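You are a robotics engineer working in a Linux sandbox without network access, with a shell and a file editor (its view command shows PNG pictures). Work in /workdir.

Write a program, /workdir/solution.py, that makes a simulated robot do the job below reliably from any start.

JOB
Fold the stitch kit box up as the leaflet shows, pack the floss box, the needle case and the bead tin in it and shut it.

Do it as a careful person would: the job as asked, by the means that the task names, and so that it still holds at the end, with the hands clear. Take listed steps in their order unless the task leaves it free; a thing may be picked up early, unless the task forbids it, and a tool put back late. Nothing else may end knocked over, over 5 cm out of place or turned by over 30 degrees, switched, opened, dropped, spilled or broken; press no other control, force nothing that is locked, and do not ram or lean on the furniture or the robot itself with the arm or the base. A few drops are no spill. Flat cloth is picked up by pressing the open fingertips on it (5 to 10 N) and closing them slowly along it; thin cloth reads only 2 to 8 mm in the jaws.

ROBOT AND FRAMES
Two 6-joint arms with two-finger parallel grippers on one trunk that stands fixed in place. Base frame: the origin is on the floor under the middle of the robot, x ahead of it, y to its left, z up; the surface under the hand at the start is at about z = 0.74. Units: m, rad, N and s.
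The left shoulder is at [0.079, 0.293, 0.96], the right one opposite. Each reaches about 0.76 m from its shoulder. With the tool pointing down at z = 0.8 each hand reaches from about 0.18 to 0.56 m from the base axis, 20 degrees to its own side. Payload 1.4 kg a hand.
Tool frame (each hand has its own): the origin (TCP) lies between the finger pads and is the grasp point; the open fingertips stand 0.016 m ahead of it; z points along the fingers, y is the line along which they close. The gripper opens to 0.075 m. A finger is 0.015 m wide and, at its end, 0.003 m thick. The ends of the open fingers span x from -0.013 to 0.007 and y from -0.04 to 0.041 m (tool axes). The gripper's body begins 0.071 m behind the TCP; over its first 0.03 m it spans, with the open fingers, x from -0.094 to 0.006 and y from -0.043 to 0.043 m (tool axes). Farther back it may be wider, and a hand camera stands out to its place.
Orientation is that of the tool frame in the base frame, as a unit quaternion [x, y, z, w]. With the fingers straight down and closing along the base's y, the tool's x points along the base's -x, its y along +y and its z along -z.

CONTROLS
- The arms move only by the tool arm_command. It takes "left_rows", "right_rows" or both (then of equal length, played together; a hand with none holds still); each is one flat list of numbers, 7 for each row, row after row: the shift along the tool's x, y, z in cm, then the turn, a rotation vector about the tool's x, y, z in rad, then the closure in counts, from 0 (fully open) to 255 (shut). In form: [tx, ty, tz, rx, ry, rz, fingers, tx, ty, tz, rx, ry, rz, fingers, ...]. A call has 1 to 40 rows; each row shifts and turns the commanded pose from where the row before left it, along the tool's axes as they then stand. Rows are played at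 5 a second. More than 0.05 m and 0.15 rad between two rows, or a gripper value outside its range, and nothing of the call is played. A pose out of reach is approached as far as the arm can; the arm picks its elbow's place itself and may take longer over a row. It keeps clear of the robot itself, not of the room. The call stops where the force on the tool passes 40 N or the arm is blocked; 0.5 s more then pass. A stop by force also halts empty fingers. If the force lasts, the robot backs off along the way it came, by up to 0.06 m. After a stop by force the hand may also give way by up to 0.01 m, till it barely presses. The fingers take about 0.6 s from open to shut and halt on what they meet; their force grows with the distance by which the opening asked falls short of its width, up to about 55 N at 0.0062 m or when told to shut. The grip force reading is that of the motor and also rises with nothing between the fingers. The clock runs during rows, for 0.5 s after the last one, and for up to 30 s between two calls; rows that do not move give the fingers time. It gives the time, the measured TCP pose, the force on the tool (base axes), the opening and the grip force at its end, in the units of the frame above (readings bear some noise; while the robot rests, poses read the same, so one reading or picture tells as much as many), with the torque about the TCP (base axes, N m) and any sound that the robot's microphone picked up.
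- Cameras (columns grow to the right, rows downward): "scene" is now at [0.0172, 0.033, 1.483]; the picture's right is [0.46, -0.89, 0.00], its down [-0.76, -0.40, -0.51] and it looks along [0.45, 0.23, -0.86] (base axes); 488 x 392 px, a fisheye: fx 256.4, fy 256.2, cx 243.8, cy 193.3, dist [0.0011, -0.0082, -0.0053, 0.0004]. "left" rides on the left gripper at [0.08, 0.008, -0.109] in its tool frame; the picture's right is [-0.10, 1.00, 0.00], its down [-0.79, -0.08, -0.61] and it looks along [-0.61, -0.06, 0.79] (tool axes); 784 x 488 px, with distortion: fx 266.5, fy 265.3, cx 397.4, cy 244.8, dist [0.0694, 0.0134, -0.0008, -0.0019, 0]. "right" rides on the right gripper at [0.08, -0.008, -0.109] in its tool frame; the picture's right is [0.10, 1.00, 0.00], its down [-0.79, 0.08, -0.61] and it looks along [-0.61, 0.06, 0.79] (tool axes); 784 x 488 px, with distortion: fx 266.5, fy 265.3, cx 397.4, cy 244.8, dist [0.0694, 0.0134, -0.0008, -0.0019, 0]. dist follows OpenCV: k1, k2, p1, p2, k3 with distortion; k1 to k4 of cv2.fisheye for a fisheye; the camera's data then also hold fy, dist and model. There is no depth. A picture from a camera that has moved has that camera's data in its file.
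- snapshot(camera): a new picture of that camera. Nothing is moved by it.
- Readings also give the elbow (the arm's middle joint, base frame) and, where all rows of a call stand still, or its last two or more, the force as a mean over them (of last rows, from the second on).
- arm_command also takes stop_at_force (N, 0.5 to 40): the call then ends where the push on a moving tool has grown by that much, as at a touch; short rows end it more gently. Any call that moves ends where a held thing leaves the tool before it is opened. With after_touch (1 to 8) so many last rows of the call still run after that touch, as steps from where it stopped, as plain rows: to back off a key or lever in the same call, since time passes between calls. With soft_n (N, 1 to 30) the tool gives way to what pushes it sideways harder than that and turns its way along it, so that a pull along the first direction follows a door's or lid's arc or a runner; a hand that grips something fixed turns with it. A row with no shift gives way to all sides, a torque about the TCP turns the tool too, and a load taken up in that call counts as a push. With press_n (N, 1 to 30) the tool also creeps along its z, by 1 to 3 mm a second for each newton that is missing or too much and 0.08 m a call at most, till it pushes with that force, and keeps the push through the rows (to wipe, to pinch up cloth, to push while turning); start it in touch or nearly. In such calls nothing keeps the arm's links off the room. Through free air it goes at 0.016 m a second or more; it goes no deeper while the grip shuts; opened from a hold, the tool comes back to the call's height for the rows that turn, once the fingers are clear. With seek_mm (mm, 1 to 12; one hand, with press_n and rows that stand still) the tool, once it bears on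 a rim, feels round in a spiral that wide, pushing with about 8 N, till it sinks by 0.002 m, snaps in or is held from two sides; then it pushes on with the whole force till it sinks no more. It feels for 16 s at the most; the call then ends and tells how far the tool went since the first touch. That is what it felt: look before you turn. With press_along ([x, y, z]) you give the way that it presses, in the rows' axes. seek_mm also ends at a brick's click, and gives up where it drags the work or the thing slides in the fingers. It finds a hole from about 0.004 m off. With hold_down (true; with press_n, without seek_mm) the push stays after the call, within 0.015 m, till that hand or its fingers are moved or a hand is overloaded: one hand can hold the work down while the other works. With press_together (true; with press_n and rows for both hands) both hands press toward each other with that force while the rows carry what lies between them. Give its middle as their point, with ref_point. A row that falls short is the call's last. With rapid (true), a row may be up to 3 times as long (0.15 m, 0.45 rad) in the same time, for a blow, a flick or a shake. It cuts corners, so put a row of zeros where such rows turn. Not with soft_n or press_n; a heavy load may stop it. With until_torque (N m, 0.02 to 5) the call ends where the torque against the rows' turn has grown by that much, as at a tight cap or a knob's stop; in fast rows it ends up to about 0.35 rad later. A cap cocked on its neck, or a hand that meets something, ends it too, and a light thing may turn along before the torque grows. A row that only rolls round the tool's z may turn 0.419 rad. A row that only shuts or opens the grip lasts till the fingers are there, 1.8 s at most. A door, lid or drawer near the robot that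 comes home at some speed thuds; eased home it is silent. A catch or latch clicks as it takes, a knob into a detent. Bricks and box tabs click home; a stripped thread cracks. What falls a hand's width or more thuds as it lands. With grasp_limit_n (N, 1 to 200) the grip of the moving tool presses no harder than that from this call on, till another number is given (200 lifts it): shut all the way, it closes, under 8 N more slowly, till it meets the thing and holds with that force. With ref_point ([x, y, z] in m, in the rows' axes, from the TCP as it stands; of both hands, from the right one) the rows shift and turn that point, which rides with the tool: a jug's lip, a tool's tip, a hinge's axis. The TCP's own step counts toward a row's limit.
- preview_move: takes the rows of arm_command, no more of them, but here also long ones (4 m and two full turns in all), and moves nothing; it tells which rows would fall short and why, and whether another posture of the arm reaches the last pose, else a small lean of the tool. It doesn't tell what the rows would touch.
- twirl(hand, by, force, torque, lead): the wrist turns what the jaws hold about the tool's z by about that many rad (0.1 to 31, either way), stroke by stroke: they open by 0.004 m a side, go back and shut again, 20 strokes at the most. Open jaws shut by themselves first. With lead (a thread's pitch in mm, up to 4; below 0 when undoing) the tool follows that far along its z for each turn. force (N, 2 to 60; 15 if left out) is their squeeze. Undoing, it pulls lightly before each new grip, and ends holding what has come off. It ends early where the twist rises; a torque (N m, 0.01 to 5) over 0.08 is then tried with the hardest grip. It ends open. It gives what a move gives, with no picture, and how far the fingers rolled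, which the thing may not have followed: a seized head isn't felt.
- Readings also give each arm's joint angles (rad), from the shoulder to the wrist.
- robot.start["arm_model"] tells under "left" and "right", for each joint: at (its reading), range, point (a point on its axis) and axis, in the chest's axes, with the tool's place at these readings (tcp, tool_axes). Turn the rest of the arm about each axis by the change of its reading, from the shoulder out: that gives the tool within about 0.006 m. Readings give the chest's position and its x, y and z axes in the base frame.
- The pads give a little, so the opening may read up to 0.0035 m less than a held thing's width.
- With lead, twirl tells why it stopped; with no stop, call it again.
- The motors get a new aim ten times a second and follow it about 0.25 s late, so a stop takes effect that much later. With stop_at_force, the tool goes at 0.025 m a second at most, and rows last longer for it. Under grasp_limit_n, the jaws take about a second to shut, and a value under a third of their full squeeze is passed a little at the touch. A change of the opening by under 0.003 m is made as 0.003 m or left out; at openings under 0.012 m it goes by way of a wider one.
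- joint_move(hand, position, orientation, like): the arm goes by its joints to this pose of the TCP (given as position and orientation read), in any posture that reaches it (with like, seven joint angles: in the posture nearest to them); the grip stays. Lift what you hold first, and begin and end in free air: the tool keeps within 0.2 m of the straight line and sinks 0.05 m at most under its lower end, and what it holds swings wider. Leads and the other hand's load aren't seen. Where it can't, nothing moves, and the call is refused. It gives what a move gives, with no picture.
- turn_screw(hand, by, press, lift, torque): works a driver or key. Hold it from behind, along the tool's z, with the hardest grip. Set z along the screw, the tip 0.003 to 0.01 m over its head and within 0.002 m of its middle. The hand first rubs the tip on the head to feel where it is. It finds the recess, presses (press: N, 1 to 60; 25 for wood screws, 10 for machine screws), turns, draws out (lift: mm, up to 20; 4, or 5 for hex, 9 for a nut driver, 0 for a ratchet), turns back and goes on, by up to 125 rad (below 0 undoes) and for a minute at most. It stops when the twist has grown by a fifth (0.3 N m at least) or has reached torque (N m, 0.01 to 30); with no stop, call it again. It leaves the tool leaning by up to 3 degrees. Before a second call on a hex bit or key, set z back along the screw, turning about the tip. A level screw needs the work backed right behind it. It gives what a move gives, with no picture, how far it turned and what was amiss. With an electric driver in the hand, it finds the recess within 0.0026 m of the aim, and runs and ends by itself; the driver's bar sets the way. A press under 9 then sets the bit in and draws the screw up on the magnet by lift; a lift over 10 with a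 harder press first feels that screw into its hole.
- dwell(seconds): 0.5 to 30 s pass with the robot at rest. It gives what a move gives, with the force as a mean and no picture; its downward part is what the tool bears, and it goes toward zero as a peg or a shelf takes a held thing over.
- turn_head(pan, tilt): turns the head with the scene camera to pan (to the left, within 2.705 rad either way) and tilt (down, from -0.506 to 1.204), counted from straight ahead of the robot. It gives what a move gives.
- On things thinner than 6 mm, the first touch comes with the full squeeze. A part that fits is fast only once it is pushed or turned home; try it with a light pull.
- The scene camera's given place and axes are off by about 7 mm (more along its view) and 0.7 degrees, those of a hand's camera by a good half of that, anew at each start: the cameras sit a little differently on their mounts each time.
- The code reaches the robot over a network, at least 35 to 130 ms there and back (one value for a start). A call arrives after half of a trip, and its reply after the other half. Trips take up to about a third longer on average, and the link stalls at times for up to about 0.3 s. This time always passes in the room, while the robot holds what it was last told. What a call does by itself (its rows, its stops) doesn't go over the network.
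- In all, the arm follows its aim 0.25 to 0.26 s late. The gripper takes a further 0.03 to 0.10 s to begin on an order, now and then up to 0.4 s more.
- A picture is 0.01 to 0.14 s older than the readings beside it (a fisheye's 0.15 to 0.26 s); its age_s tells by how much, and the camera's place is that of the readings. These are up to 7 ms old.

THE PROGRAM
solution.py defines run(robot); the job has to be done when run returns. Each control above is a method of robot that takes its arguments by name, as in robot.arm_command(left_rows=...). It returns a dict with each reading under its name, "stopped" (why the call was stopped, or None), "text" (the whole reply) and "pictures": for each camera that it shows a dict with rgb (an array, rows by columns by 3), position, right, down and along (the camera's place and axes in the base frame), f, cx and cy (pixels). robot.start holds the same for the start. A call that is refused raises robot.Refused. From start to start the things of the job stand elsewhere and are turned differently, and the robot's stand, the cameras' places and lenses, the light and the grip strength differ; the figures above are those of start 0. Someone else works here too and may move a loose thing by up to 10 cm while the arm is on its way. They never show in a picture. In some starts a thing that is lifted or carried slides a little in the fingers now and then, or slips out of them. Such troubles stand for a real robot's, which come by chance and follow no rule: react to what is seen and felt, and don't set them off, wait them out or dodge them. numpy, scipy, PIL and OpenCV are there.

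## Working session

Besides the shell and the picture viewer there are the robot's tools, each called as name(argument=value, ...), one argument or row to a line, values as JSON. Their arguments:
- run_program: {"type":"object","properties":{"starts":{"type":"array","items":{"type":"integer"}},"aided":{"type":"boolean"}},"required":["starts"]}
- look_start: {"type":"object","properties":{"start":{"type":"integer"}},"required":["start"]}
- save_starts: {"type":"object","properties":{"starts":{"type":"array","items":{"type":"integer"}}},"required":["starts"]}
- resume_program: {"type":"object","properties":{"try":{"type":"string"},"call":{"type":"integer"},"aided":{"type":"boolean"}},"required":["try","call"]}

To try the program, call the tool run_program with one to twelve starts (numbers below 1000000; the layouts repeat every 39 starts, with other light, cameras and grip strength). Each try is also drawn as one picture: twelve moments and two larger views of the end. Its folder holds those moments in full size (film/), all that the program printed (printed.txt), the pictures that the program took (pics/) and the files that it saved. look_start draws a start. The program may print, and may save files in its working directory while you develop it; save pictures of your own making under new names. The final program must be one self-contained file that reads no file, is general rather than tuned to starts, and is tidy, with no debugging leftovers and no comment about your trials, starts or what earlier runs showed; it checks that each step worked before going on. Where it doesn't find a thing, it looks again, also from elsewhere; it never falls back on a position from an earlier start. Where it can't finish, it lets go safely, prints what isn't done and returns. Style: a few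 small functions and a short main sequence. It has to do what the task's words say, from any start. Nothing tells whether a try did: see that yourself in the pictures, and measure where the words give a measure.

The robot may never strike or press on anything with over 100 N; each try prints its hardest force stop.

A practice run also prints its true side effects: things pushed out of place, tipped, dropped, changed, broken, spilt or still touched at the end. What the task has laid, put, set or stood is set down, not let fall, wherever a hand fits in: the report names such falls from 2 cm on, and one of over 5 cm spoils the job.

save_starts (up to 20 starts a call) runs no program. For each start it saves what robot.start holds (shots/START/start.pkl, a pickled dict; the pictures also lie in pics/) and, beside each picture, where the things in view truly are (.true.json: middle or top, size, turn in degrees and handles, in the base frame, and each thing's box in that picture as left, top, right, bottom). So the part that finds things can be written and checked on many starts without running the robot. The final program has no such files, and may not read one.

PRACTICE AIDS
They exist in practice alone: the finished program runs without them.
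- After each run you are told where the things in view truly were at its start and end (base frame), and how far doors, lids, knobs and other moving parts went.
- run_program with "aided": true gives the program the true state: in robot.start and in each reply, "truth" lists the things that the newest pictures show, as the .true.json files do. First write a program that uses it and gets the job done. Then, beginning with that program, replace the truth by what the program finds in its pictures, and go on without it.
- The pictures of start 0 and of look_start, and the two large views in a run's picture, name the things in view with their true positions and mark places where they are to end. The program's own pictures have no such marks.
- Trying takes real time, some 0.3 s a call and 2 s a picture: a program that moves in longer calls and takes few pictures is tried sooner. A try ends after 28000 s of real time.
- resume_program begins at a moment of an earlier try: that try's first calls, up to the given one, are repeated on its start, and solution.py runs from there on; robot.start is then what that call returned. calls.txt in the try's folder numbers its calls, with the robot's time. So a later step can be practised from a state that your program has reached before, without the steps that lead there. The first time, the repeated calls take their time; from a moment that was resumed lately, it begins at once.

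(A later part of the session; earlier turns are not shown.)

run_program(
  starts=[1054,1055,1074,1081,1082,1027,1041,1049,1024,1036,1038,1040],
  aided=true,
)

```text
start 1054: the program ran to its end; ended at 824 s after 376 calls; force stops 0; side effects: none; picture: runs/081_start1054/film.png
truly, at the start (base frame, m): stitch kit box middle [0.372, 0.085, 0.741], turned -22.0 degrees; floss box middle [0.577, -0.222, 0.75], turned 142.0 degrees; stitch kit box inside top [0.372, 0.086, 0.743], turned -22.0 degrees; needle case middle [0.286, -0.151, 0.748], turned 163.0 degrees; bead tin middle [0.451, -0.123, 0.749], turned -140.0 degrees; stitch kit box left side middle [0.269, 0.127, 0.741], turned to 0.0 degrees (shut 90.0, open 0.0); stitch kit box left back ear middle [0.306, 0.215, 0.741], turned to 0.0 degrees (shut 90.0, open 0.0); stitch kit box back wall middle [0.408, 0.173, 0.741], turned to -0.0 degrees (shut 90.0, open 0.0); stitch kit box left front ear middle [0.232, 0.037, 0.741], turned to -0.0 degrees (shut 90.0, open 0.0); stitch kit box inner wall middle [0.314, -0.054, 0.741], turned to 0.0 degrees (shut 90.0, open 0.0); stitch kit box front wall middle [0.335, -0.004, 0.741], turned to -0.0 degrees (shut 90.0, open 0.0); stitch kit box wall top middle [0.325, -0.029, 0.741], turned to -0.0 degrees (shut 90.0, open 0.0); stitch kit box right side middle [0.474, 0.043, 0.741], turned to 0.0 degrees (shut 90.0, open 0.0); stitch kit box left lid wing middle [0.351, 0.298, 0.741], turned to 0.0 degrees (shut 90.0, open 0.0); stitch kit box right front ear middle [0.437, -0.047, 0.741], turned to -0.0 degrees (shut 90.0, open 0.0); stitch kit box lid middle [0.443, 0.257, 0.741], turned to 0.0 degrees (shut 90.0, open 0.0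)
truly, at the end (base frame, m): stitch kit box middle [0.409, -0.023, 0.741], turned 6.0 degrees; stitch kit box inside top [0.409, -0.021, 0.743], turned 6.0 degrees; stitch kit box wall top middle [0.416, -0.091, 0.79], turned to 84.6 degrees (shut 90.0, open 0.0); stitch kit box front wall middle [0.417, -0.094, 0.766], turned to 89.4 degrees (shut 90.0, open 0.0); stitch kit box inner wall middle [0.416, -0.087, 0.767], turned to 94.5 degrees (shut 90.0, open 0.0); stitch kit box lid flap middle [0.415, -0.083, 0.771], turned to 87.3 degrees (shut 90.0, open 0.0); stitch kit box back wall middle [0.401, 0.049, 0.766], turned to 87.4 degrees (shut 90.0, open 0.0); stitch kit box left back ear middle [0.343, 0.039, 0.765], turned to 90.0 degrees (shut 90.0, open 0.0); stitch kit box left side middle [0.323, -0.032, 0.766], turned to 90.4 degrees (shut 90.0, open 0.0); stitch kit box left lid wing middle [0.327, -0.028, 0.772], turned to 90.7 degrees (shut 90.0, open 0.0); stitch kit box lid middle [0.408, -0.016, 0.79], turned to 92.3 degrees (shut 90.0, open 0.0); stitch kit box right back ear middle [0.461, 0.051, 0.766], turned to 90.4 degrees (shut 90.0, open 0.0); stitch kit box right lid wing middle [0.489, -0.01, 0.772], turned to 93.5 degrees (shut 90.0, open 0.0); stitch kit box right side middle [0.495, -0.013, 0.766], turned to 89.5 degrees (shut 90.0, open 0.0); leaflet middle [0.737, 0.159, 0.873], turned -89.0 degrees
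truly, parts that move: stitch kit box left side turns from 90 (shut) to 0 (open) degrees: 0 at the start, 0 to 145.4 on the way, 90.4 at the end; stitch kit box left back ear turns from 90 (shut) to 0 (open) degrees: 0 at the start, -25.7 to 172 on the way, 90 at the end; stitch kit box back wall turns from 90 (shut) to 0 (open) degrees: -0 at the start, -0.9 to 90.9 on the way, 87.4 at the end; stitch kit box left front ear turns from 90 (shut) to 0 (open) degrees: -0 at the start, -25.7 to 157.1 on the way, 89.6 at the end; stitch kit box inner wall turns from 90 (shut) to 0 (open) degrees: 0 at the start, 0 to 109.5 on the way, 94.5 at the end; stitch kit box front wall turns from 90 (shut) to 0 (open) degrees: -0 at the start, -0 to 90.8 on the way, 89.4 at the end; stitch kit box wall top turns from 90 (shut) to 0 (open) degrees: -0 at the start, -0 to 97.5 on the way, 84.6 at the end; stitch kit box right side turns from 90 (shut) to 0 (open) degrees: 0 at the start, 0 to 149.7 on the way, 89.5 at the end

start 1055: the program ran to its end; ended at 795 s after 374 calls; force stops 0; side effects: none; picture: runs/081_start1055/film.png
truly, at the start (base frame, m): stitch kit box middle [0.344, 0.082, 0.741], turned 1.0 degrees; floss box middle [0.55, -0.066, 0.75], turned 106.0 degrees; stitch kit box inside top [0.344, 0.084, 0.743], turned 1.0 degrees; needle case middle [0.501, -0.22, 0.748], turned -105.0 degrees; bead tin middle [0.312, -0.303, 0.749], turned 79.0 degrees; stitch kit box left side middle [0.233, 0.081, 0.741], turned to -0.0 degrees (shut 90.0, open 0.0); stitch kit box back wall middle [0.343, 0.178, 0.741], turned to -0.0 degrees (shut 90.0, open 0.0); stitch kit box front wall middle [0.345, -0.014, 0.741], turned to -0.0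 degrees (shut 90.0, open 0.0); stitch kit box wall top middle [0.346, -0.041, 0.741], turned to -0.0 degrees (shut 90.0, open 0.0); stitch kit box right side middle [0.455, 0.084, 0.741], turned to 0.0 degrees (shut 90.0, open 0.0); stitch kit box left back ear middle [0.232, 0.176, 0.741], turned to 0.0 degrees (shut 90.0, open 0.0); stitch kit box inner wall middle [0.346, -0.068, 0.741], turned to 0.0 degrees (shut 90.0, open 0.0); stitch kit box left front ear middle [0.235, -0.017, 0.741], turned to -0.0 degrees (shut 90.0, open 0.0); stitch kit box right back ear middle [0.453, 0.179, 0.741], turned to 0.0 degrees (shut 90.0, open 0.0); stitch kit box right front ear middle [0.456, -0.014, 0.741], turned to -0.0 degrees (shut 90.0, open 0.0); stitch kit box lid middle [0.341, 0.268, 0.741], turned to -0.0 degrees (shut 90.0, open 0.0)
truly, at the end (base frame, m): stitch kit box middle [0.398, -0.018, 0.741], turned 10.0 degrees; stitch kit box inside top [0.398, -0.016, 0.743], turned 10.0 degrees; stitch kit box wall top middle [0.41, -0.085, 0.79], turned to 84.2 degrees (shut 90.0, open 0.0); stitch kit box front wall middle [0.411, -0.089, 0.766], turned to 89.4 degrees (shut 90.0, open 0.0); stitch kit box inner wall middle [0.409, -0.082, 0.767], turned to 94.9 degrees (shut 90.0, open 0.0); stitch kit box lid flap middle [0.409, -0.077, 0.765], turned to 85.1 degrees (shut 90.0, open 0.0); stitch kit box back wall middle [0.385, 0.054, 0.766], turned to 87.6 degrees (shut 90.0, open 0.0); stitch kit box left back ear middle [0.328, 0.039, 0.765], turned to 90.1 degrees (shut 90.0, open 0.0); stitch kit box left side middle [0.313, -0.033, 0.766], turned to 89.9 degrees (shut 90.0, open 0.0); stitch kit box right back ear middle [0.445, 0.06, 0.766], turned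 to 89.9 degrees (shut 90.0, open 0.0); stitch kit box left lid wing middle [0.317, -0.027, 0.769], turned to 92.4 degrees (shut 90.0, open 0.0); stitch kit box lid middle [0.397, -0.011, 0.787], turned to 94.6 degrees (shut 90.0, open 0.0); stitch kit box right lid wing middle [0.477, 0.001, 0.769], turned to 93.5 degrees (shut 90.0, open 0.0); stitch kit box right side middle [0.483, -0.003, 0.766], turned to 89.8 degrees (shut 90.0, open 0.0)
truly, parts that move: stitch kit box left side turns from 90 (shut) to 0 (open) degrees: -0 at the start, -0 to 154.9 on the way, 89.9 at the end; stitch kit box back wall turns from 90 (shut) to 0 (open) degrees: -0 at the start, -0.9 to 90.7 on the way, 87.6 at the end; stitch kit box front wall turns from 90 (shut) to 0 (open) degrees: -0 at the start, -0 to 90.5 on the way, 89.4 at the end; stitch kit box wall top turns from 90 (shut) to 0 (open) degrees: -0 at the start, -0 to 97.4 on the way, 84.2 at the end; stitch kit box right side turns from 90 (shut) to 0 (open) degrees: 0 at the start, 0 to 157.7 on the way, 89.8 at the end; stitch kit box left back ear turns from 90 (shut) to 0 (open) degrees: 0 at the start, -58.5 to 172 on the way, 90.1 at the end; stitch kit box inner wall turns from 90 (shut) to 0 (open) degrees: 0 at the start, 0 to 109.4 on the way, 94.9 at the end; stitch kit box left front ear turns from 90 (shut) to 0 (open) degrees: -0 at the start, -58.5 to 151.8 on the way, 89.6 at the end

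start 1074: the program ran to its end; ended at 799 s after 378 calls; force stops 0; side effects: none; picture: runs/081_start1074/film.png
truly, at the start (base frame, m): stitch kit box middle [0.363, 0.151, 0.741], turned 161.0 degrees; floss box middle [0.555, -0.205, 0.75], turned 1.0 degrees; stitch kit box inside top [0.363, 0.15, 0.743], turned 161.0 degrees; needle case middle [0.439, -0.165, 0.748], turned 149.0 degrees; bead tin middle [0.285, -0.236, 0.749], turned -87.0 degrees; stitch kit box back wall middle [0.332, 0.061, 0.741], turned to -0.0 degrees (shut 90.0, open 0.0); stitch kit box right back ear middle [0.228, 0.098, 0.741], turned to 0.0 degrees (shut 90.0, open 0.0); stitch kit box right side middle [0.259, 0.188, 0.741], turned to 0.0 degrees (shut 90.0, open 0.0); stitch kit box lid middle [0.301, -0.024, 0.741], turned to 0.0 degrees (shut 90.0, open 0.0); stitch kit box left back ear middle [0.436, 0.025, 0.741], turned to 0.0 degrees (shut 90.0, open 0.0); stitch kit box right lid wing middle [0.206, 0.006, 0.741], turned to 0.0 degrees (shut 90.0, open 0.0); stitch kit box left side middle [0.468, 0.114, 0.741], turned to 0.0 degrees (shut 90.0, open 0.0); stitch kit box front wall middle [0.395, 0.242, 0.741], turned to -0.0 degrees (shut 90.0, open 0.0); stitch kit box left lid wing middle [0.395, -0.061, 0.741], turned to 0.0 degrees (shut 90.0, open 0.0); stitch kit box right front ear middle [0.292, 0.28, 0.741], turned to -0.0 degrees (shut 90.0, open 0.0); stitch kit box wall top middle [0.404, 0.267, 0.741], turned to -0.0 degrees (shut 90.0, open 0.0)
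truly, at the end (base frame, m): stitch kit box middle [0.402, -0.025, 0.741], turned 7.0 degrees; stitch kit box inside top [0.402, -0.023, 0.743], turned 7.0 degrees; stitch kit box wall top middle [0.411, -0.093, 0.79], turned to 86.0 degrees (shut 90.0, open 0.0); stitch kit box front wall middle [0.411, -0.096, 0.766], turned to 89.4 degrees (shut 90.0, open 0.0); stitch kit box inner wall middle [0.411, -0.089, 0.766], turned to 93.1 degrees (shut 90.0, open 0.0); stitch kit box lid flap middle [0.41, -0.085, 0.77], turned to 87.8 degrees (shut 90.0, open 0.0); stitch kit box back wall middle [0.393, 0.047, 0.766], turned to 87.9 degrees (shut 90.0, open 0.0); stitch kit box left back ear middle [0.335, 0.033, 0.765], turned to 94.7 degrees (shut 90.0, open 0.0); stitch kit box left side middle [0.317, -0.036, 0.766], turned to 90.8 degrees (shut 90.0, open 0.0); stitch kit box left lid wing middle [0.321, -0.032, 0.772], turned to 91.3 degrees (shut 90.0, open 0.0); stitch kit box right back ear middle [0.453, 0.048, 0.766], turned to 94.1 degrees (shut 90.0, open 0.0); stitch kit box lid middle [0.402, -0.018, 0.79], turned to 92.0 degrees (shut 90.0, open 0.0); stitch kit box right lid wing middle [0.482, -0.011, 0.772], turned to 94.0 degrees (shut 90.0, open 0.0); stitch kit box right side middle [0.488, -0.014, 0.766], turned to 89.9 degrees (shut 90.0, open 0.0)
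truly, parts that move: stitch kit box back wall turns from 90 (shut) to 0 (open) degrees: -0 at the start, -1 to 90.8 on the way, 87.9 at the end; stitch kit box right back ear turns from 90 (shut) to 0 (open) degrees: 0 at the start, -71.5 to 164.8 on the way, 94.1 at the end; stitch kit box right side turns from 90 (shut) to 0 (open) degrees: 0 at the start, 0 to 158.7 on the way, 89.9 at the end; stitch kit box lid turns from 90 (shut) to 0 (open) degrees: 0 at the start, -0.4 to 94.2 on the way, 92 at the end; stitch kit box left back ear turns from 90 (shut) to 0 (open) degrees: 0 at the start, -27.9 to 172 on the way, 94.7 at the end; stitch kit box right lid wing turns from 90 (shut) to 0 (open) degrees: 0 at the start, 0 to 158 on the way, 94 at the end; stitch kit box left side turns from 90 (shut) to 0 (open) degrees: 0 at the start, 0 to 146.6 on the way, 90.8 at the end; stitch kit box front wall turns from 90 (shut) to 0 (open) degrees: -0 at the start, -0 to 90.5 on the way, 89.4 at the end

start 1081: the program ran to its end; ended at 833 s after 384 calls; force stops 0; side effects: none; picture: runs/081_start1081/film.png
truly, at the start (base frame, m): stitch kit box middle [0.363, 0.304, 0.741], turned -178.0 degrees; floss box middle [0.354, -0.146, 0.75], turned -149.0 degrees; stitch kit box inside top [0.363, 0.302, 0.743], turned -178.0 degrees; needle case middle [0.633, -0.051, 0.748], turned 33.0 degrees; bead tin middle [0.376, -0.031, 0.749], turned -89.0 degrees; stitch kit box right side middle [0.253, 0.3, 0.741], turned to 0.0 degrees (shut 90.0, open 0.0); stitch kit box front wall middle [0.36, 0.399, 0.741], turned to -0.0 degrees (shut 90.0, open 0.0); stitch kit box back wall middle [0.366, 0.208, 0.741], turned to -0.0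 degrees (shut 90.0, open 0.0); stitch kit box right back ear middle [0.256, 0.205, 0.741], turned to 0.0 degrees (shut 90.0, open 0.0); stitch kit box right front ear middle [0.25, 0.398, 0.741], turned to -0.0 degrees (shut 90.0, open 0.0); stitch kit box wall top middle [0.36, 0.427, 0.741], turned to -0.0 degrees (shut 90.0, open 0.0); stitch kit box left side middle [0.474, 0.307, 0.741], turned to 0.0 degrees (shut 90.0, open 0.0); stitch kit box inner wall middle [0.359, 0.454, 0.741], turned to 0.0 degrees (shut 90.0, open 0.0); stitch kit box left back ear middle [0.477, 0.212, 0.741], turned to 0.0 degrees (shut 90.0, open 0.0); stitch kit box left front ear middle [0.471, 0.405, 0.741], turned to -0.0 degrees (shut 90.0, open 0.0); stitch kit box lid middle [0.369, 0.118, 0.741], turned to 0.0 degrees (shut 90.0, open 0.0)
truly, at the end (base frame, m): stitch kit box middle [0.4, -0.017, 0.741], turned 9.0 degrees; stitch kit box inside top [0.399, -0.015, 0.743], turned 9.0 degrees; stitch kit box wall top middle [0.41, -0.084, 0.79], turned to 85.8 degrees (shut 90.0, open 0.0); stitch kit box front wall middle [0.41, -0.088, 0.766], turned to 89.4 degrees (shut 90.0, open 0.0); stitch kit box inner wall middle [0.409, -0.081, 0.766], turned to 93.4 degrees (shut 90.0, open 0.0); stitch kit box lid flap middle [0.409, -0.076, 0.765], turned to 85.2 degrees (shut 90.0, open 0.0); stitch kit box back wall middle [0.389, 0.055, 0.766], turned to 87.5 degrees (shut 90.0, open 0.0); stitch kit box left back ear middle [0.331, 0.042, 0.765], turned to 89.5 degrees (shut 90.0, open 0.0); stitch kit box left side middle [0.314, -0.03, 0.766], turned to 90.6 degrees (shut 90.0, open 0.0); stitch kit box right back ear middle [0.448, 0.06, 0.765], turned to 89.5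 degrees (shut 90.0, open 0.0); stitch kit box left lid wing middle [0.318, -0.024, 0.769], turned to 91.5 degrees (shut 90.0, open 0.0); stitch kit box lid middle [0.399, -0.01, 0.787], turned to 94.5 degrees (shut 90.0, open 0.0); stitch kit box right lid wing middle [0.479, 0.0, 0.769], turned to 92.1 degrees (shut 90.0, open 0.0); stitch kit box right side middle [0.485, -0.003, 0.766], turned to 89.9 degrees (shut 90.0, open 0.0); leaflet middle [0.729, 0.292, 0.873], turned -87.0 degrees; cotton reel middle [0.746, -0.32, 0.768], turned -90.0 degrees
truly, parts that move: stitch kit box right side turns from 90 (shut) to 0 (open) degrees: 0 at the start, 0 to 158.5 on the way, 89.9 at the end; stitch kit box front wall turns from 90 (shut) to 0 (open) degrees: -0 at the start, -0 to 90.5 on the way, 89.4 at the end; stitch kit box back wall turns from 90 (shut) to 0 (open) degrees: -0 at the start, -1 to 90.8 on the way, 87.5 at the end; stitch kit box right back ear turns from 90 (shut) to 0 (open) degrees: 0 at the start, -70.9 to 163.3 on the way, 89.5 at the end; stitch kit box right front ear turns from 90 (shut) to 0 (open) degrees: -0 at the start, -71 to 155.2 on the way, 89.6 at the end; stitch kit box wall top turns from 90 (shut) to 0 (open) degrees: -0 at the start, -0.1 to 98 on the way, 85.8 at the end; stitch kit box left side turns from 90 (shut) to 0 (open) degrees: 0 at the start, 0 to 159.8 on the way, 90.6 at the end; stitch kit box inner wall turns from 90 (shut) to 0 (open) degrees: 0 at the start, 0 to 109.3 on the way, 93.4 at the end

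start 1082: the program ran to its end; ended at 797 s after 376 calls; force stops 0; side effects: none; picture: runs/081_start1082/film.png
truly, at the start (base frame, m): stitch kit box middle [0.35, 0.064, 0.741], turned -142.0 degrees; floss box middle [0.269, -0.297, 0.75], turned 59.0 degrees; stitch kit box inside top [0.351, 0.063, 0.743], turned -142.0 degrees; needle case middle [0.456, -0.246, 0.748], turned 178.0 degrees; bead tin middle [0.281, -0.165, 0.749], turned 53.0 degrees; stitch kit box right side middle [0.263, -0.004, 0.741], turned to 0.0 degrees (shut 90.0, open 0.0); stitch kit box right front ear middle [0.203, 0.073, 0.741], turned to -0.0 degrees (shut 90.0, open 0.0); stitch kit box front wall middle [0.291, 0.14, 0.741], turned to -0.0 degrees (shut 90.0, open 0.0); stitch kit box right back ear middle [0.321, -0.079, 0.741], turned to 0.0 degrees (shut 90.0, open 0.0); stitch kit box wall top middle [0.274, 0.161, 0.741], turned to -0.0 degrees (shut 90.0, open 0.0); stitch kit box back wall middle [0.409, -0.011, 0.741], turned to -0.0 degrees (shut 90.0, open 0.0); stitch kit box inner wall middle [0.258, 0.183, 0.741], turned to 0.0 degrees (shut 90.0, open 0.0); stitch kit box right lid wing middle [0.387, -0.147, 0.741], turned to 0.0 degrees (shut 90.0, open 0.0); stitch kit box left side middle [0.437, 0.132, 0.741], turned to 0.0 degrees (shut 90.0, open 0.0); stitch kit box left front ear middle [0.377, 0.209, 0.741], turned to -0.0 degrees (shut 90.0, open 0.0); stitch kit box lid middle [0.465, -0.083, 0.741], turned to 0.0 degrees (shut 90.0, open 0.0)
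truly, at the end (base frame, m): stitch kit box middle [0.402, -0.016, 0.741], turned 8.0 degrees; stitch kit box inside top [0.402, -0.014, 0.743], turned 8.0 degrees; stitch kit box wall top middle [0.412, -0.083, 0.79], turned to 83.5 degrees (shut 90.0, open 0.0); stitch kit box front wall middle [0.412, -0.087, 0.766], turned to 89.4 degrees (shut 90.0, open 0.0); stitch kit box inner wall middle [0.411, -0.08, 0.767], turned to 95.6 degrees (shut 90.0, open 0.0); stitch kit box lid flap middle [0.41, -0.075, 0.77], turned to 87.2 degrees (shut 90.0, open 0.0); stitch kit box back wall middle [0.392, 0.056, 0.766], turned to 87.4 degrees (shut 90.0, open 0.0); stitch kit box left back ear middle [0.334, 0.044, 0.766], turned to 90.3 degrees (shut 90.0, open 0.0); stitch kit box left side middle [0.316, -0.028, 0.766], turned to 89.7 degrees (shut 90.0, open 0.0); stitch kit box left lid wing middle [0.321, -0.023, 0.772], turned to 91.2 degrees (shut 90.0, open 0.0); stitch kit box right back ear middle [0.451, 0.06, 0.765], turned to 90.1 degrees (shut 90.0, open 0.0); stitch kit box lid middle [0.401, -0.009, 0.79], turned to 92.5 degrees (shut 90.0, open 0.0); stitch kit box right lid wing middle [0.482, 0.0, 0.772], turned to 92.7 degrees (shut 90.0, open 0.0); stitch kit box right side middle [0.488, -0.003, 0.766], turned to 90.2 degrees (shut 90.0, open 0.0); leaflet middle [0.688, 0.261, 0.873], turned -78.0 degrees
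truly, parts that move: stitch kit box right side turns from 90 (shut) to 0 (open) degrees: 0 at the start, 0 to 157.8 on the way, 90.2 at the end; stitch kit box right front ear turns from 90 (shut) to 0 (open) degrees: -0 at the start, -68.4 to 153.9 on the way, 89.6 at the end; stitch kit box front wall turns from 90 (shut) to 0 (open) degrees: -0 at the start, -0 to 90.5 on the way, 89.4 at the end; stitch kit box right back ear turns from 90 (shut) to 0 (open) degrees: 0 at the start, -68.4 to 166.1 on the way, 90.1 at the end; stitch kit box wall top turns from 90 (shut) to 0 (open) degrees: -0 at the start, -0.1 to 98.2 on the way, 83.5 at the end; stitch kit box back wall turns from 90 (shut) to 0 (open) degrees: -0 at the start, -1 to 90.8 on the way, 87.4 at the end; stitch kit box inner wall turns from 90 (shut) to 0 (open) degrees: 0 at the start, 0 to 109.6 on the way, 95.6 at the end; stitch kit box right lid wing turns from 90 (shut) to 0 (open) degrees: 0 at the start, 0 to 156.4 on the way, 92.7 at the end

start 1027: the program ran to its end; ended at 831 s after 393 calls; force stops 0; side effects: none; picture: runs/081_start1027/film.png
truly, at the start (base frame, m): stitch kit box middle [0.438, 0.245, 0.741], turned -20.0 degrees; floss box middle [0.462, -0.071, 0.75], turned -98.0 degrees; stitch kit box inside top [0.439, 0.246, 0.743], turned -20.0 degrees; needle case middle [0.372, -0.025, 0.748], turned 26.0 degrees; bead tin middle [0.249, -0.107, 0.749], turned -54.0 degrees; stitch kit box left side middle [0.334, 0.282, 0.741], turned to 0.0 degrees (shut 90.0, open 0.0); stitch kit box left front ear middle [0.301, 0.19, 0.741], turned to -0.0 degrees (shut 90.0, open 0.0); stitch kit box front wall middle [0.406, 0.154, 0.741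], turned to -0.0 degrees (shut 90.0, open 0.0); stitch kit box left back ear middle [0.366, 0.371, 0.741], turned to 0.0 degrees (shut 90.0, open 0.0); stitch kit box wall top middle [0.397, 0.129, 0.741], turned to -0.0 degrees (shut 90.0, open 0.0); stitch kit box back wall middle [0.471, 0.335, 0.741], turned to -0.0 degrees (shut 90.0, open 0.0); stitch kit box inner wall middle [0.388, 0.103, 0.741], turned to 0.0 degrees (shut 90.0, open 0.0); stitch kit box right side middle [0.543, 0.207, 0.741], turned to 0.0 degrees (shut 90.0, open 0.0); stitch kit box right front ear middle [0.51, 0.116, 0.741], turned to -0.0 degrees (shut 90.0, open 0.0); stitch kit box left lid wing middle [0.408, 0.456, 0.741], turned to 0.0 degrees (shut 90.0, open 0.0); stitch kit box right back ear middle [0.574, 0.297, 0.741], turned to 0.0 degrees (shut 90.0, open 0.0)
truly, at the end (base frame, m): stitch kit box middle [0.394, -0.013, 0.741], turned 9.0 degrees; stitch kit box inside top [0.394, -0.011, 0.743], turned 9.0 degrees; stitch kit box wall top middle [0.406, -0.08, 0.79], turned to 85.8 degrees (shut 90.0, open 0.0); stitch kit box front wall middle [0.406, -0.084, 0.766], turned to 89.4 degrees (shut 90.0, open 0.0); stitch kit box inner wall middle [0.405, -0.077, 0.766], turned to 93.4 degrees (shut 90.0, open 0.0); stitch kit box lid flap middle [0.404, -0.072, 0.771], turned to 87.3 degrees (shut 90.0, open 0.0); stitch kit box back wall middle [0.383, 0.059, 0.766], turned to 87.4 degrees (shut 90.0, open 0.0); stitch kit box left back ear middle [0.325, 0.045, 0.765], turned to 90.2 degrees (shut 90.0, open 0.0); stitch kit box right back ear middle [0.442, 0.064, 0.766], turned to 89.8 degrees (shut 90.0, open 0.0); stitch kit box left side middle [0.309, -0.027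, 0.766], turned to 90.9 degrees (shut 90.0, open 0.0); stitch kit box left lid wing middle [0.313, -0.022, 0.772], turned to 91.6 degrees (shut 90.0, open 0.0); stitch kit box lid middle [0.393, -0.006, 0.79], turned to 92.3 degrees (shut 90.0, open 0.0); stitch kit box right lid wing middle [0.474, 0.004, 0.772], turned to 93.2 degrees (shut 90.0, open 0.0); stitch kit box right side middle [0.48, 0.001, 0.766], turned to 89.9 degrees (shut 90.0, open 0.0); leaflet middle [0.751, 0.289, 0.873], turned -86.0 degrees; cotton reel middle [0.746, -0.32, 0.768], turned -90.0 degrees
truly, parts that move: stitch kit box left side turns from 90 (shut) to 0 (open) degrees: 0 at the start, 0 to 158.9 on the way, 90.9 at the end; stitch kit box left front ear turns from 90 (shut) to 0 (open) degrees: -0 at the start, -72.2 to 152.8 on the way, 89.6 at the end; stitch kit box front wall turns from 90 (shut) to 0 (open) degrees: -0 at the start, -0 to 90.5 on the way, 89.4 at the end; stitch kit box left back ear turns from 90 (shut) to 0 (open) degrees: 0 at the start, -72.1 to 172 on the way, 90.2 at the end; stitch kit box wall top turns from 90 (shut) to 0 (open) degrees: -0 at the start, -0 to 98.1 on the way, 85.8 at the end; stitch kit box back wall turns from 90 (shut) to 0 (open) degrees: -0 at the start, -1 to 90.8 on the way, 87.4 at the end; stitch kit box inner wall turns from 90 (shut) to 0 (open) degrees: 0 at the start, -0.8 to 104 on the way, 93.4 at the end; stitch kit box right side turns from 90 (shut) to 0 (open) degrees: 0 at the start, 0 to 158.9 on the way, 89.9 at the end

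start 1041: the program ran to its end; ended at 828 s after 385 calls; force stops 0; side effects: none; picture: runs/081_start1041/film.png
truly, at the start (base frame, m): stitch kit box middle [0.454, 0.148, 0.741], turned 4.0 degrees; floss box middle [0.59, -0.075, 0.75], turned 110.0 degrees; stitch kit box inside top [0.454, 0.15, 0.743], turned 4.0 degrees; needle case middle [0.372, -0.096, 0.748], turned -96.0 degrees; bead tin middle [0.465, -0.136, 0.749], turned 172.0 degrees; stitch kit box left back ear middle [0.336, 0.235, 0.741], turned to 0.0 degrees (shut 90.0, open 0.0); stitch kit box left side middle [0.343, 0.14, 0.741], turned to -0.0 degrees (shut 90.0, open 0.0); stitch kit box back wall middle [0.446, 0.244, 0.741], turned to -0.0 degrees (shut 90.0, open 0.0); stitch kit box left lid wing middle [0.339, 0.329, 0.741], turned to 0.0 degrees (shut 90.0, open 0.0); stitch kit box left front ear middle [0.351, 0.043, 0.741], turned to -0.0 degrees (shut 90.0, open 0.0); stitch kit box lid middle [0.439, 0.334, 0.741], turned to -0.0 degrees (shut 90.0, open 0.0); stitch kit box inner wall middle [0.465, -0.001, 0.741], turned to 0.0 degrees (shut 90.0, open 0.0); stitch kit box front wall middle [0.461, 0.053, 0.741], turned to -0.0 degrees (shut 90.0, open 0.0); stitch kit box wall top middle [0.463, 0.025, 0.741], turned to -0.0 degrees (shut 90.0, open 0.0); stitch kit box right back ear middle [0.557, 0.252, 0.741], turned to 0.0 degrees (shut 90.0, open 0.0); stitch kit box right side middle [0.564, 0.157, 0.741], turned to 0.0 degrees (shut 90.0, open 0.0)
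truly, at the end (base frame, m): stitch kit box middle [0.401, -0.012, 0.741], turned 8.0 degrees; stitch kit box inside top [0.401, -0.01, 0.743], turned 8.0 degrees; stitch kit box wall top middle [0.412, -0.079, 0.79], turned to 82.9 degrees (shut 90.0, open 0.0); stitch kit box front wall middle [0.412, -0.083, 0.766], turned to 89.4 degrees (shut 90.0, open 0.0); stitch kit box inner wall middle [0.411, -0.076, 0.767], turned to 96.2 degrees (shut 90.0, open 0.0); stitch kit box lid flap middle [0.41, -0.071, 0.771], turned to 87.5 degrees (shut 90.0, open 0.0); stitch kit box back wall middle [0.391, 0.06, 0.766], turned to 87.5 degrees (shut 90.0, open 0.0); stitch kit box left back ear middle [0.332, 0.047, 0.766], turned to 90.8 degrees (shut 90.0, open 0.0); stitch kit box right back ear middle [0.45, 0.065, 0.766], turned to 90.1 degrees (shut 90.0, open 0.0); stitch kit box left side middle [0.316, -0.024, 0.766], turned to 89.7 degrees (shut 90.0, open 0.0); stitch kit box left lid wing middle [0.32, -0.02, 0.772], turned to 91.3 degrees (shut 90.0, open 0.0); stitch kit box lid middle [0.4, -0.005, 0.79], turned to 92.1 degrees (shut 90.0, open 0.0); stitch kit box right lid wing middle [0.481, 0.004, 0.772], turned to 93.2 degrees (shut 90.0, open 0.0); stitch kit box right side middle [0.487, 0.001, 0.766], turned to 89.7 degrees (shut 90.0, open 0.0)
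truly, parts that move: stitch kit box left back ear turns from 90 (shut) to 0 (open) degrees: 0 at the start, -72.2 to 172 on the way, 90.8 at the end; stitch kit box left side turns from 90 (shut) to 0 (open) degrees: -0 at the start, -0 to 158.9 on the way, 89.7 at the end; stitch kit box back wall turns from 90 (shut) to 0 (open) degrees: -0 at the start, -1 to 90.8 on the way, 87.5 at the end; stitch kit box left lid wing turns from 90 (shut) to 0 (open) degrees: 0 at the start, -1.1 to 153.8 on the way, 91.3 at the end; stitch kit box left front ear turns from 90 (shut) to 0 (open) degrees: -0 at the start, -72.2 to 151.7 on the way, 89.6 at the end; stitch kit box lid turns from 90 (shut) to 0 (open) degrees: -0 at the start, -1.5 to 93.5 on the way, 92.1 at the end; stitch kit box inner wall turns from 90 (shut) to 0 (open) degrees: 0 at the start, 0 to 109.6 on the way, 96.2 at the end; stitch kit box front wall turns from 90 (shut) to 0 (open) degrees: -0 at the start, -0.1 to 90.5 on the way, 89.4 at the end

start 1049: the program ran to its end; ended at 844 s after 391 calls; force stops 0; side effects: none; picture: runs/081_start1049/film.png
truly, at the start (base frame, m): stitch kit box middle [0.425, 0.194, 0.741], turned -22.0 degrees; floss box middle [0.523, -0.047, 0.75], turned 102.0 degrees; stitch kit box inside top [0.425, 0.195, 0.743], turned -22.0 degrees; needle case middle [0.632, -0.023, 0.748], turned 21.0 degrees; bead tin middle [0.443, -0.039, 0.749], turned -179.0 degrees; stitch kit box left front ear middle [0.285, 0.146, 0.741], turned to -0.0 degrees (shut 90.0, open 0.0); stitch kit box left side middle [0.322, 0.236, 0.741], turned to 0.0 degrees (shut 90.0, open 0.0); stitch kit box front wall middle [0.388, 0.105, 0.741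], turned to -0.0 degrees (shut 90.0, open 0.0); stitch kit box wall top middle [0.378, 0.08, 0.741], turned to -0.0 degrees (shut 90.0, open 0.0); stitch kit box inner wall middle [0.367, 0.055, 0.741], turned to 0.0 degrees (shut 90.0, open 0.0); stitch kit box left back ear middle [0.359, 0.324, 0.741], turned to 0.0 degrees (shut 90.0, open 0.0); stitch kit box back wall middle [0.461, 0.282, 0.741], turned to -0.0 degrees (shut 90.0, open 0.0); stitch kit box right front ear middle [0.489, 0.061, 0.741], turned to -0.0 degrees (shut 90.0, open 0.0); stitch kit box right side middle [0.527, 0.151, 0.741], turned to 0.0 degrees (shut 90.0, open 0.0); stitch kit box left lid wing middle [0.405, 0.407, 0.741], turned to 0.0 degrees (shut 90.0, open 0.0); stitch kit box right back ear middle [0.563, 0.239, 0.741], turned to 0.0 degrees (shut 90.0, open 0.0)
truly, at the end (base frame, m): stitch kit box middle [0.402, -0.015, 0.741], turned 7.0 degrees; stitch kit box inside top [0.402, -0.013, 0.743], turned 7.0 degrees; stitch kit box wall top middle [0.41, -0.083, 0.79], turned to 84.9 degrees (shut 90.0, open 0.0); stitch kit box front wall middle [0.411, -0.086, 0.766], turned to 89.4 degrees (shut 90.0, open 0.0); stitch kit box inner wall middle [0.41, -0.079, 0.766], turned to 94.2 degrees (shut 90.0, open 0.0); stitch kit box lid flap middle [0.409, -0.075, 0.771], turned to 87.4 degrees (shut 90.0, open 0.0); stitch kit box back wall middle [0.393, 0.057, 0.766], turned to 87.4 degrees (shut 90.0, open 0.0); stitch kit box left back ear middle [0.334, 0.045, 0.765], turned to 90.4 degrees (shut 90.0, open 0.0); stitch kit box left side middle [0.316, -0.026, 0.766], turned to 89.9 degrees (shut 90.0, open 0.0); stitch kit box left lid wing middle [0.321, -0.021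, 0.772], turned to 92.4 degrees (shut 90.0, open 0.0); stitch kit box right back ear middle [0.452, 0.06, 0.765], turned to 90.2 degrees (shut 90.0, open 0.0); stitch kit box lid middle [0.401, -0.008, 0.79], turned to 92.2 degrees (shut 90.0, open 0.0); stitch kit box right lid wing middle [0.482, -0.001, 0.772], turned to 92.7 degrees (shut 90.0, open 0.0); stitch kit box right side middle [0.488, -0.004, 0.766], turned to 90.2 degrees (shut 90.0, open 0.0); leaflet middle [0.771, 0.282, 0.873], turned -103.0 degrees
truly, parts that move: stitch kit box left front ear turns from 90 (shut) to 0 (open) degrees: -0 at the start, -31.3 to 154 on the way, 89.6 at the end; stitch kit box left side turns from 90 (shut) to 0 (open) degrees: 0 at the start, 0 to 147.5 on the way, 89.9 at the end; stitch kit box front wall turns from 90 (shut) to 0 (open) degrees: -0 at the start, -0 to 90.5 on the way, 89.4 at the end; stitch kit box wall top turns from 90 (shut) to 0 (open) degrees: -0 at the start, -0 to 97.8 on the way, 84.9 at the end; stitch kit box inner wall turns from 90 (shut) to 0 (open) degrees: 0 at the start, 0 to 109.4 on the way, 94.2 at the end; stitch kit box left back ear turns from 90 (shut) to 0 (open) degrees: 0 at the start, -31.2 to 172 on the way, 90.4 at the end; stitch kit box back wall turns from 90 (shut) to 0 (open) degrees: -0 at the start, -1 to 90.8 on the way, 87.4 at the end; stitch kit box right front ear turns from 90 (shut) to 0 (open) degrees: -0 at the start, -69.3 to 146 on the way, 89.6 at the end

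start 1024: the program ran to its end; ended at 842 s after 388 calls; force stops 0; side effects: none; picture: runs/081_start1024/film.png
truly, at the start (base frame, m): stitch kit box middle [0.488, 0.161, 0.741], turned 20.0 degrees; floss box middle [0.42, -0.067, 0.75], turned -179.0 degrees; stitch kit box inside top [0.487, 0.162, 0.743], turned 20.0 degrees; needle case middle [0.658, 0.004, 0.748], turned 132.0 degrees; bead tin middle [0.672, -0.085, 0.749], turned -88.0 degrees; stitch kit box left back ear middle [0.351, 0.213, 0.741], turned to 0.0 degrees (shut 90.0, open 0.0); stitch kit box left side middle [0.383, 0.123, 0.741], turned to 0.0 degrees (shut 90.0, open 0.0); stitch kit box left front ear middle [0.416, 0.032, 0.741], turned to -0.0 degrees (shut 90.0, open 0.0); stitch kit box left lid wing middle [0.329, 0.305, 0.741], turned to 0.0 degrees (shut 90.0, open 0.0); stitch kit box back wall middle [0.455, 0.251, 0.741], turned to -0.0 degrees (shut 90.0, open 0.0); stitch kit box lid middle [0.425, 0.336, 0.741], turned to -0.0 degrees (shut 90.0, open 0.0); stitch kit box inner wall middle [0.538, 0.019, 0.741], turned to 0.0 degrees (shut 90.0, open 0.0); stitch kit box wall top middle [0.529, 0.045, 0.741], turned to -0.0 degrees (shut 90.0, open 0.0); stitch kit box front wall middle [0.52, 0.07, 0.741], turned to -0.0 degrees (shut 90.0, open 0.0); stitch kit box lid flap middle [0.396, 0.417, 0.741], turned to 0.0 degrees (shut 90.0, open 0.0); stitch kit box right back ear middle [0.559, 0.288, 0.741], turned to 0.0 degrees (shut 90.0, open 0.0)
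truly, at the end (base frame, m): stitch kit box middle [0.399, -0.013, 0.741], turned 9.0 degrees; stitch kit box inside top [0.399, -0.012, 0.743], turned 9.0 degrees; stitch kit box wall top middle [0.41, -0.081, 0.79], turned to 86.3 degrees (shut 90.0, open 0.0); stitch kit box front wall middle [0.411, -0.084, 0.766], turned to 89.4 degrees (shut 90.0, open 0.0); stitch kit box inner wall middle [0.409, -0.077, 0.766], turned to 92.8 degrees (shut 90.0, open 0.0); stitch kit box lid flap middle [0.409, -0.073, 0.77], turned to 87.3 degrees (shut 90.0, open 0.0); stitch kit box back wall middle [0.388, 0.059, 0.766], turned to 87.5 degrees (shut 90.0, open 0.0); stitch kit box left back ear middle [0.33, 0.045, 0.766], turned to 90.8 degrees (shut 90.0, open 0.0); stitch kit box right back ear middle [0.448, 0.063, 0.766], turned to 90.9 degrees (shut 90.0, open 0.0); stitch kit box left side middle [0.314, -0.027, 0.766], turned to 89.7 degrees (shut 90.0, open 0.0); stitch kit box left lid wing middle [0.318, -0.022, 0.772], turned to 89.2 degrees (shut 90.0, open 0.0); stitch kit box lid middle [0.398, -0.006, 0.79], turned to 92.3 degrees (shut 90.0, open 0.0); stitch kit box right lid wing middle [0.479, 0.003, 0.772], turned to 93.8 degrees (shut 90.0, open 0.0); stitch kit box right side middle [0.485, 0.0, 0.766], turned to 89.7 degrees (shut 90.0, open 0.0)
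truly, parts that move: stitch kit box left back ear turns from 90 (shut) to 0 (open) degrees: 0 at the start, -73.7 to 172 on the way, 90.8 at the end; stitch kit box left side turns from 90 (shut) to 0 (open) degrees: 0 at the start, 0 to 159.4 on the way, 89.7 at the end; stitch kit box left front ear turns from 90 (shut) to 0 (open) degrees: -0 at the start, -73.8 to 148.8 on the way, 89.6 at the end; stitch kit box left lid wing turns from 90 (shut) to 0 (open) degrees: 0 at the start, -1.1 to 154.4 on the way, 89.2 at the end; stitch kit box back wall turns from 90 (shut) to 0 (open) degrees: -0 at the start, -1 to 90.7 on the way, 87.5 at the end; stitch kit box lid turns from 90 (shut) to 0 (open) degrees: -0 at the start, -1.1 to 92.5 on the way, 92.3 at the end; stitch kit box inner wall turns from 90 (shut) to 0 (open) degrees: 0 at the start, -1.4 to 99.7 on the way, 92.8 at the end; stitch kit box wall top turns from 90 (shut) to 0 (open) degrees: -0 at the start, -0 to 97.6 on the way, 86.3 at the end

start 1036: the program ran to its end; ended at 830 s after 382 calls; force stops 1, the hardest at 40 N; side effects: none; picture: runs/081_start1036/film.png
truly, at the start (base frame, m): stitch kit box middle [0.513, 0.204, 0.741], turned 26.0 degrees; floss box middle [0.565, -0.049, 0.75], turned 156.0 degrees; stitch kit box inside top [0.512, 0.206, 0.743], turned 26.0 degrees; needle case middle [0.343, -0.073, 0.748], turned 90.0 degrees; bead tin middle [0.371, -0.221, 0.749], turned -1.0 degrees; stitch kit box left front ear middle [0.456, 0.068, 0.741], turned to -0.0 degrees (shut 90.0, open 0.0); stitch kit box left back ear middle [0.372, 0.241, 0.741], turned to 0.0 degrees (shut 90.0, open 0.0); stitch kit box left side middle [0.413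, 0.156, 0.741], turned to 0.0 degrees (shut 90.0, open 0.0); stitch kit box left lid wing middle [0.34, 0.33, 0.741], turned to 0.0 degrees (shut 90.0, open 0.0); stitch kit box back wall middle [0.471, 0.29, 0.741], turned to -0.0 degrees (shut 90.0, open 0.0); stitch kit box inner wall middle [0.579, 0.069, 0.741], turned to 0.0 degrees (shut 90.0, open 0.0); stitch kit box wall top middle [0.567, 0.094, 0.741], turned to -0.0 degrees (shut 90.0, open 0.0); stitch kit box lid middle [0.431, 0.372, 0.741], turned to 0.0 degrees (shut 90.0, open 0.0); stitch kit box front wall middle [0.555, 0.118, 0.741], turned to -0.0 degrees (shut 90.0, open 0.0); stitch kit box lid flap middle [0.393, 0.449, 0.741], turned to 0.0 degrees (shut 90.0, open 0.0); stitch kit box right back ear middle [0.57, 0.338, 0.741], turned to 0.0 degrees (shut 90.0, open 0.0)
truly, at the end (base frame, m): stitch kit box middle [0.398, -0.016, 0.741], turned 7.0 degrees; stitch kit box inside top [0.398, -0.015, 0.743], turned 7.0 degrees; stitch kit box wall top middle [0.406, -0.084, 0.79], turned to 85.0 degrees (shut 90.0, open 0.0); stitch kit box front wall middle [0.406, -0.088, 0.766], turned to 89.4 degrees (shut 90.0, open 0.0); stitch kit box inner wall middle [0.406, -0.081, 0.766], turned to 94.1 degrees (shut 90.0, open 0.0); stitch kit box lid flap middle [0.405, -0.076, 0.765], turned to 85.1 degrees (shut 90.0, open 0.0); stitch kit box back wall middle [0.389, 0.056, 0.766], turned to 87.5 degrees (shut 90.0, open 0.0); stitch kit box left back ear middle [0.331, 0.045, 0.765], turned to 89.5 degrees (shut 90.0, open 0.0); stitch kit box left side middle [0.312, -0.027, 0.766], turned to 90.5 degrees (shut 90.0, open 0.0); stitch kit box left lid wing middle [0.317, -0.021,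 0.769], turned to 92.5 degrees (shut 90.0, open 0.0); stitch kit box right back ear middle [0.449, 0.059, 0.766], turned to 89.5 degrees (shut 90.0, open 0.0); stitch kit box lid middle [0.397, -0.009, 0.787], turned to 94.6 degrees (shut 90.0, open 0.0); stitch kit box right lid wing middle [0.478, -0.002, 0.769], turned to 92.2 degrees (shut 90.0, open 0.0); stitch kit box right side middle [0.484, -0.006, 0.766], turned to 89.8 degrees (shut 90.0, open 0.0)
truly, parts that move: stitch kit box left front ear turns from 90 (shut) to 0 (open) degrees: -0 at the start, -36.4 to 157.3 on the way, 89.6 at the end; stitch kit box left back ear turns from 90 (shut) to 0 (open) degrees: 0 at the start, -36.4 to 172 on the way, 89.5 at the end; stitch kit box left side turns from 90 (shut) to 0 (open) degrees: 0 at the start, 0 to 148.7 on the way, 90.5 at the end; stitch kit box left lid wing turns from 90 (shut) to 0 (open) degrees: 0 at the start, 0 to 155.8 on the way, 92.5 at the end; stitch kit box back wall turns from 90 (shut) to 0 (open) degrees: -0 at the start, -1.4 to 90.8 on the way, 87.5 at the end; stitch kit box inner wall turns from 90 (shut) to 0 (open) degrees: 0 at the start, 0 to 109.4 on the way, 94.1 at the end; stitch kit box wall top turns from 90 (shut) to 0 (open) degrees: -0 at the start, -0.1 to 97.6 on the way, 85 at the end; stitch kit box lid turns from 90 (shut) to 0 (open) degrees: 0 at the start, -1.3 to 94.8 on the way, 94.6 at the end

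start 1038: the program ran to its end; ended at 807 s after 379 calls; force stops 0; side effects: none; picture: runs/081_start1038/film.png
truly, at the start (base frame, m): stitch kit box middle [0.443, 0.183, 0.741], turned 43.0 degrees; floss box middle [0.625, -0.12, 0.75], turned -82.0 degrees; stitch kit box inside top [0.442, 0.184, 0.743], turned 43.0 degrees; needle case middle [0.496, -0.091, 0.748], turned -136.0 degrees; bead tin middle [0.435, -0.249, 0.749], turned 125.0 degrees; stitch kit box left back ear middle [0.298, 0.178, 0.741], turned to 0.0 degrees (shut 90.0, open 0.0); stitch kit box left side middle [0.362, 0.108, 0.741], turned to 0.0 degrees (shut 90.0, open 0.0); stitch kit box left lid wing middle [0.241, 0.254, 0.741], turned to 0.0 degrees (shut 90.0, open 0.0); stitch kit box back wall middle [0.378, 0.253, 0.741], turned to -0.0 degrees (shut 90.0, open 0.0); stitch kit box lid middle [0.317, 0.319, 0.741], turned to -0.0 degrees (shut 90.0, open 0.0); stitch kit box left front ear middle [0.429, 0.036, 0.741], turned to -0.0 degrees (shut 90.0, open 0.0); stitch kit box lid flap middle [0.258, 0.383, 0.741], turned to 0.0 degrees (shut 90.0, open 0.0); stitch kit box front wall middle [0.509, 0.113, 0.741], turned to -0.0 degrees (shut 90.0, open 0.0); stitch kit box right back ear middle [0.46, 0.328, 0.741], turned to 0.0 degrees (shut 90.0, open 0.0); stitch kit box right lid wing middle [0.388, 0.39, 0.741], turned to 0.0 degrees (shut 90.0, open 0.0); stitch kit box wall top middle [0.527, 0.093, 0.741], turned to -0.0 degrees (shut 90.0, open 0.0)
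truly, at the end (base frame, m): stitch kit box middle [0.403, -0.017, 0.741], turned 8.0 degrees; stitch kit box inside top [0.403, -0.016, 0.743], turned 8.0 degrees; stitch kit box wall top middle [0.413, -0.085, 0.79], turned to 86.4 degrees (shut 90.0, open 0.0); stitch kit box front wall middle [0.414, -0.088, 0.766], turned to 89.4 degrees (shut 90.0, open 0.0); stitch kit box inner wall middle [0.413, -0.081, 0.766], turned to 92.7 degrees (shut 90.0, open 0.0); stitch kit box lid flap middle [0.412, -0.077, 0.771], turned to 87.6 degrees (shut 90.0, open 0.0); stitch kit box back wall middle [0.393, 0.055, 0.766], turned to 87.4 degrees (shut 90.0, open 0.0); stitch kit box left back ear middle [0.335, 0.041, 0.766], turned to 90.6 degrees (shut 90.0, open 0.0); stitch kit box left side middle [0.318, -0.03, 0.766], turned to 89.8 degrees (shut 90.0, open 0.0); stitch kit box left lid wing middle [0.322, -0.025, 0.772], turned to 91.0 degrees (shut 90.0, open 0.0); stitch kit box right back ear middle [0.453, 0.059, 0.766], turned to 90.6 degrees (shut 90.0, open 0.0); stitch kit box lid middle [0.402, -0.01, 0.79], turned to 92.0 degrees (shut 90.0, open 0.0); stitch kit box right lid wing middle [0.483, -0.002, 0.772], turned to 93.8 degrees (shut 90.0, open 0.0); stitch kit box right side middle [0.489, -0.005, 0.766], turned to 89.7 degrees (shut 90.0, open 0.0)
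truly, parts that move: stitch kit box left back ear turns from 90 (shut) to 0 (open) degrees: 0 at the start, -63.3 to 172 on the way, 90.6 at the end; stitch kit box left side turns from 90 (shut) to 0 (open) degrees: 0 at the start, 0 to 156.4 on the way, 89.8 at the end; stitch kit box left lid wing turns from 90 (shut) to 0 (open) degrees: 0 at the start, -0.7 to 153.4 on the way, 91 at the end; stitch kit box back wall turns from 90 (shut) to 0 (open) degrees: -0 at the start, -1.1 to 90.8 on the way, 87.4 at the end; stitch kit box lid turns from 90 (shut) to 0 (open) degrees: -0 at the start, -0.9 to 93.2 on the way, 92 at the end; stitch kit box left front ear turns from 90 (shut) to 0 (open) degrees: -0 at the start, -63.4 to 157.3 on the way, 89.6 at the end; stitch kit box lid flap turns from 90 (shut) to 0 (open) degrees: 0 at the start, -21.5 to 128.5 on the way, 87.6 at the end; stitch kit box front wall turns from 90 (shut) to 0 (open) degrees: -0 at the start, -0 to 90.5 on the way, 89.4 at the end

start 1040: the program ran to its end; ended at 777 s after 360 calls; force stops 0; side effects: none; picture: runs/081_start1040/film.png
truly, at the start (base frame, m): stitch kit box middle [0.39, 0.034, 0.741], turned -1.0 degrees; floss box middle [0.516, -0.209, 0.75], turned 16.0 degrees; stitch kit box inside top [0.39, 0.035, 0.743], turned -1.0 degrees; needle case middle [0.39, -0.197, 0.748], turned -151.0 degrees; bead tin middle [0.41, -0.298, 0.749], turned -162.0 degrees; stitch kit box left side middle [0.28, 0.036, 0.741], turned to 0.0 degrees (shut 90.0, open 0.0); stitch kit box left back ear middle [0.282, 0.131, 0.741], turned to 0.0 degrees (shut 90.0, open 0.0); stitch kit box left front ear middle [0.278, -0.062, 0.741], turned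 to -0.0 degrees (shut 90.0, open 0.0); stitch kit box back wall middle [0.392, 0.129, 0.741], turned to -0.0 degrees (shut 90.0, open 0.0); stitch kit box front wall middle [0.389, -0.062, 0.741], turned to -0.0 degrees (shut 90.0, open 0.0); stitch kit box inner wall middle [0.388, -0.117, 0.741], turned to 0.0 degrees (shut 90.0, open 0.0); stitch kit box wall top middle [0.388, -0.09, 0.741], turned to -0.0 degrees (shut 90.0, open 0.0); stitch kit box left lid wing middle [0.294, 0.225, 0.741], turned to 0.0 degrees (shut 90.0, open 0.0); stitch kit box lid middle [0.394, 0.22, 0.741], turned to -0.0 degrees (shut 90.0, open 0.0); stitch kit box right side middle [0.501, 0.031, 0.741], turned to 0.0 degrees (shut 90.0, open 0.0); stitch kit box right back ear middle [0.503, 0.127, 0.741], turned to 0.0 degrees (shut 90.0, open 0.0)
truly, at the end (base frame, m): stitch kit box middle [0.401, -0.015, 0.741], turned 10.0 degrees; stitch kit box inside top [0.4, -0.013, 0.743], turned 10.0 degrees; stitch kit box wall top middle [0.412, -0.083, 0.79], turned to 83.8 degrees (shut 90.0, open 0.0); stitch kit box front wall middle [0.413, -0.086, 0.766], turned to 89.4 degrees (shut 90.0, open 0.0); stitch kit box inner wall middle [0.412, -0.079, 0.767], turned to 95.2 degrees (shut 90.0, open 0.0); stitch kit box lid flap middle [0.411, -0.075, 0.769], turned to 87.5 degrees (shut 90.0, open 0.0); stitch kit box back wall middle [0.388, 0.056, 0.766], turned to 87.9 degrees (shut 90.0, open 0.0); stitch kit box left back ear middle [0.331, 0.04, 0.766], turned to 93.9 degrees (shut 90.0, open 0.0); stitch kit box left side middle [0.315, -0.03, 0.766], turned to 89.7 degrees (shut 90.0, open 0.0); stitch kit box left lid wing middle [0.32, -0.025, 0.771], turned to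 91.6 degrees (shut 90.0, open 0.0); stitch kit box right back ear middle [0.448, 0.062, 0.766], turned to 90.6 degrees (shut 90.0, open 0.0); stitch kit box lid middle [0.399, -0.008, 0.789], turned to 92.3 degrees (shut 90.0, open 0.0); stitch kit box right lid wing middle [0.479, 0.002, 0.771], turned to 94.1 degrees (shut 90.0, open 0.0); stitch kit box right side middle [0.486, 0.0, 0.766], turned to 89.7 degrees (shut 90.0, open 0.0)
truly, parts that move: stitch kit box left side turns from 90 (shut) to 0 (open) degrees: 0 at the start, 0 to 151.4 on the way, 89.7 at the end; stitch kit box left back ear turns from 90 (shut) to 0 (open) degrees: 0 at the start, -46 to 172 on the way, 93.9 at the end; stitch kit box left front ear turns from 90 (shut) to 0 (open) degrees: -0 at the start, -46.1 to 152.5 on the way, 89.6 at the end; stitch kit box back wall turns from 90 (shut) to 0 (open) degrees: -0 at the start, -1 to 90.7 on the way, 87.9 at the end; stitch kit box front wall turns from 90 (shut) to 0 (open) degrees: -0 at the start, -0 to 90.5 on the way, 89.4 at the end; stitch kit box inner wall turns from 90 (shut) to 0 (open) degrees: 0 at the start, 0 to 109.4 on the way, 95.2 at the end; stitch kit box wall top turns from 90 (shut) to 0 (open) degrees: -0 at the start, -0 to 97.8 on the way, 83.8 at the end; stitch kit box left lid wing turns from 90 (shut) to 0 (open) degrees: 0 at the start, -0.7 to 154 on the way, 91.6 at the end
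```

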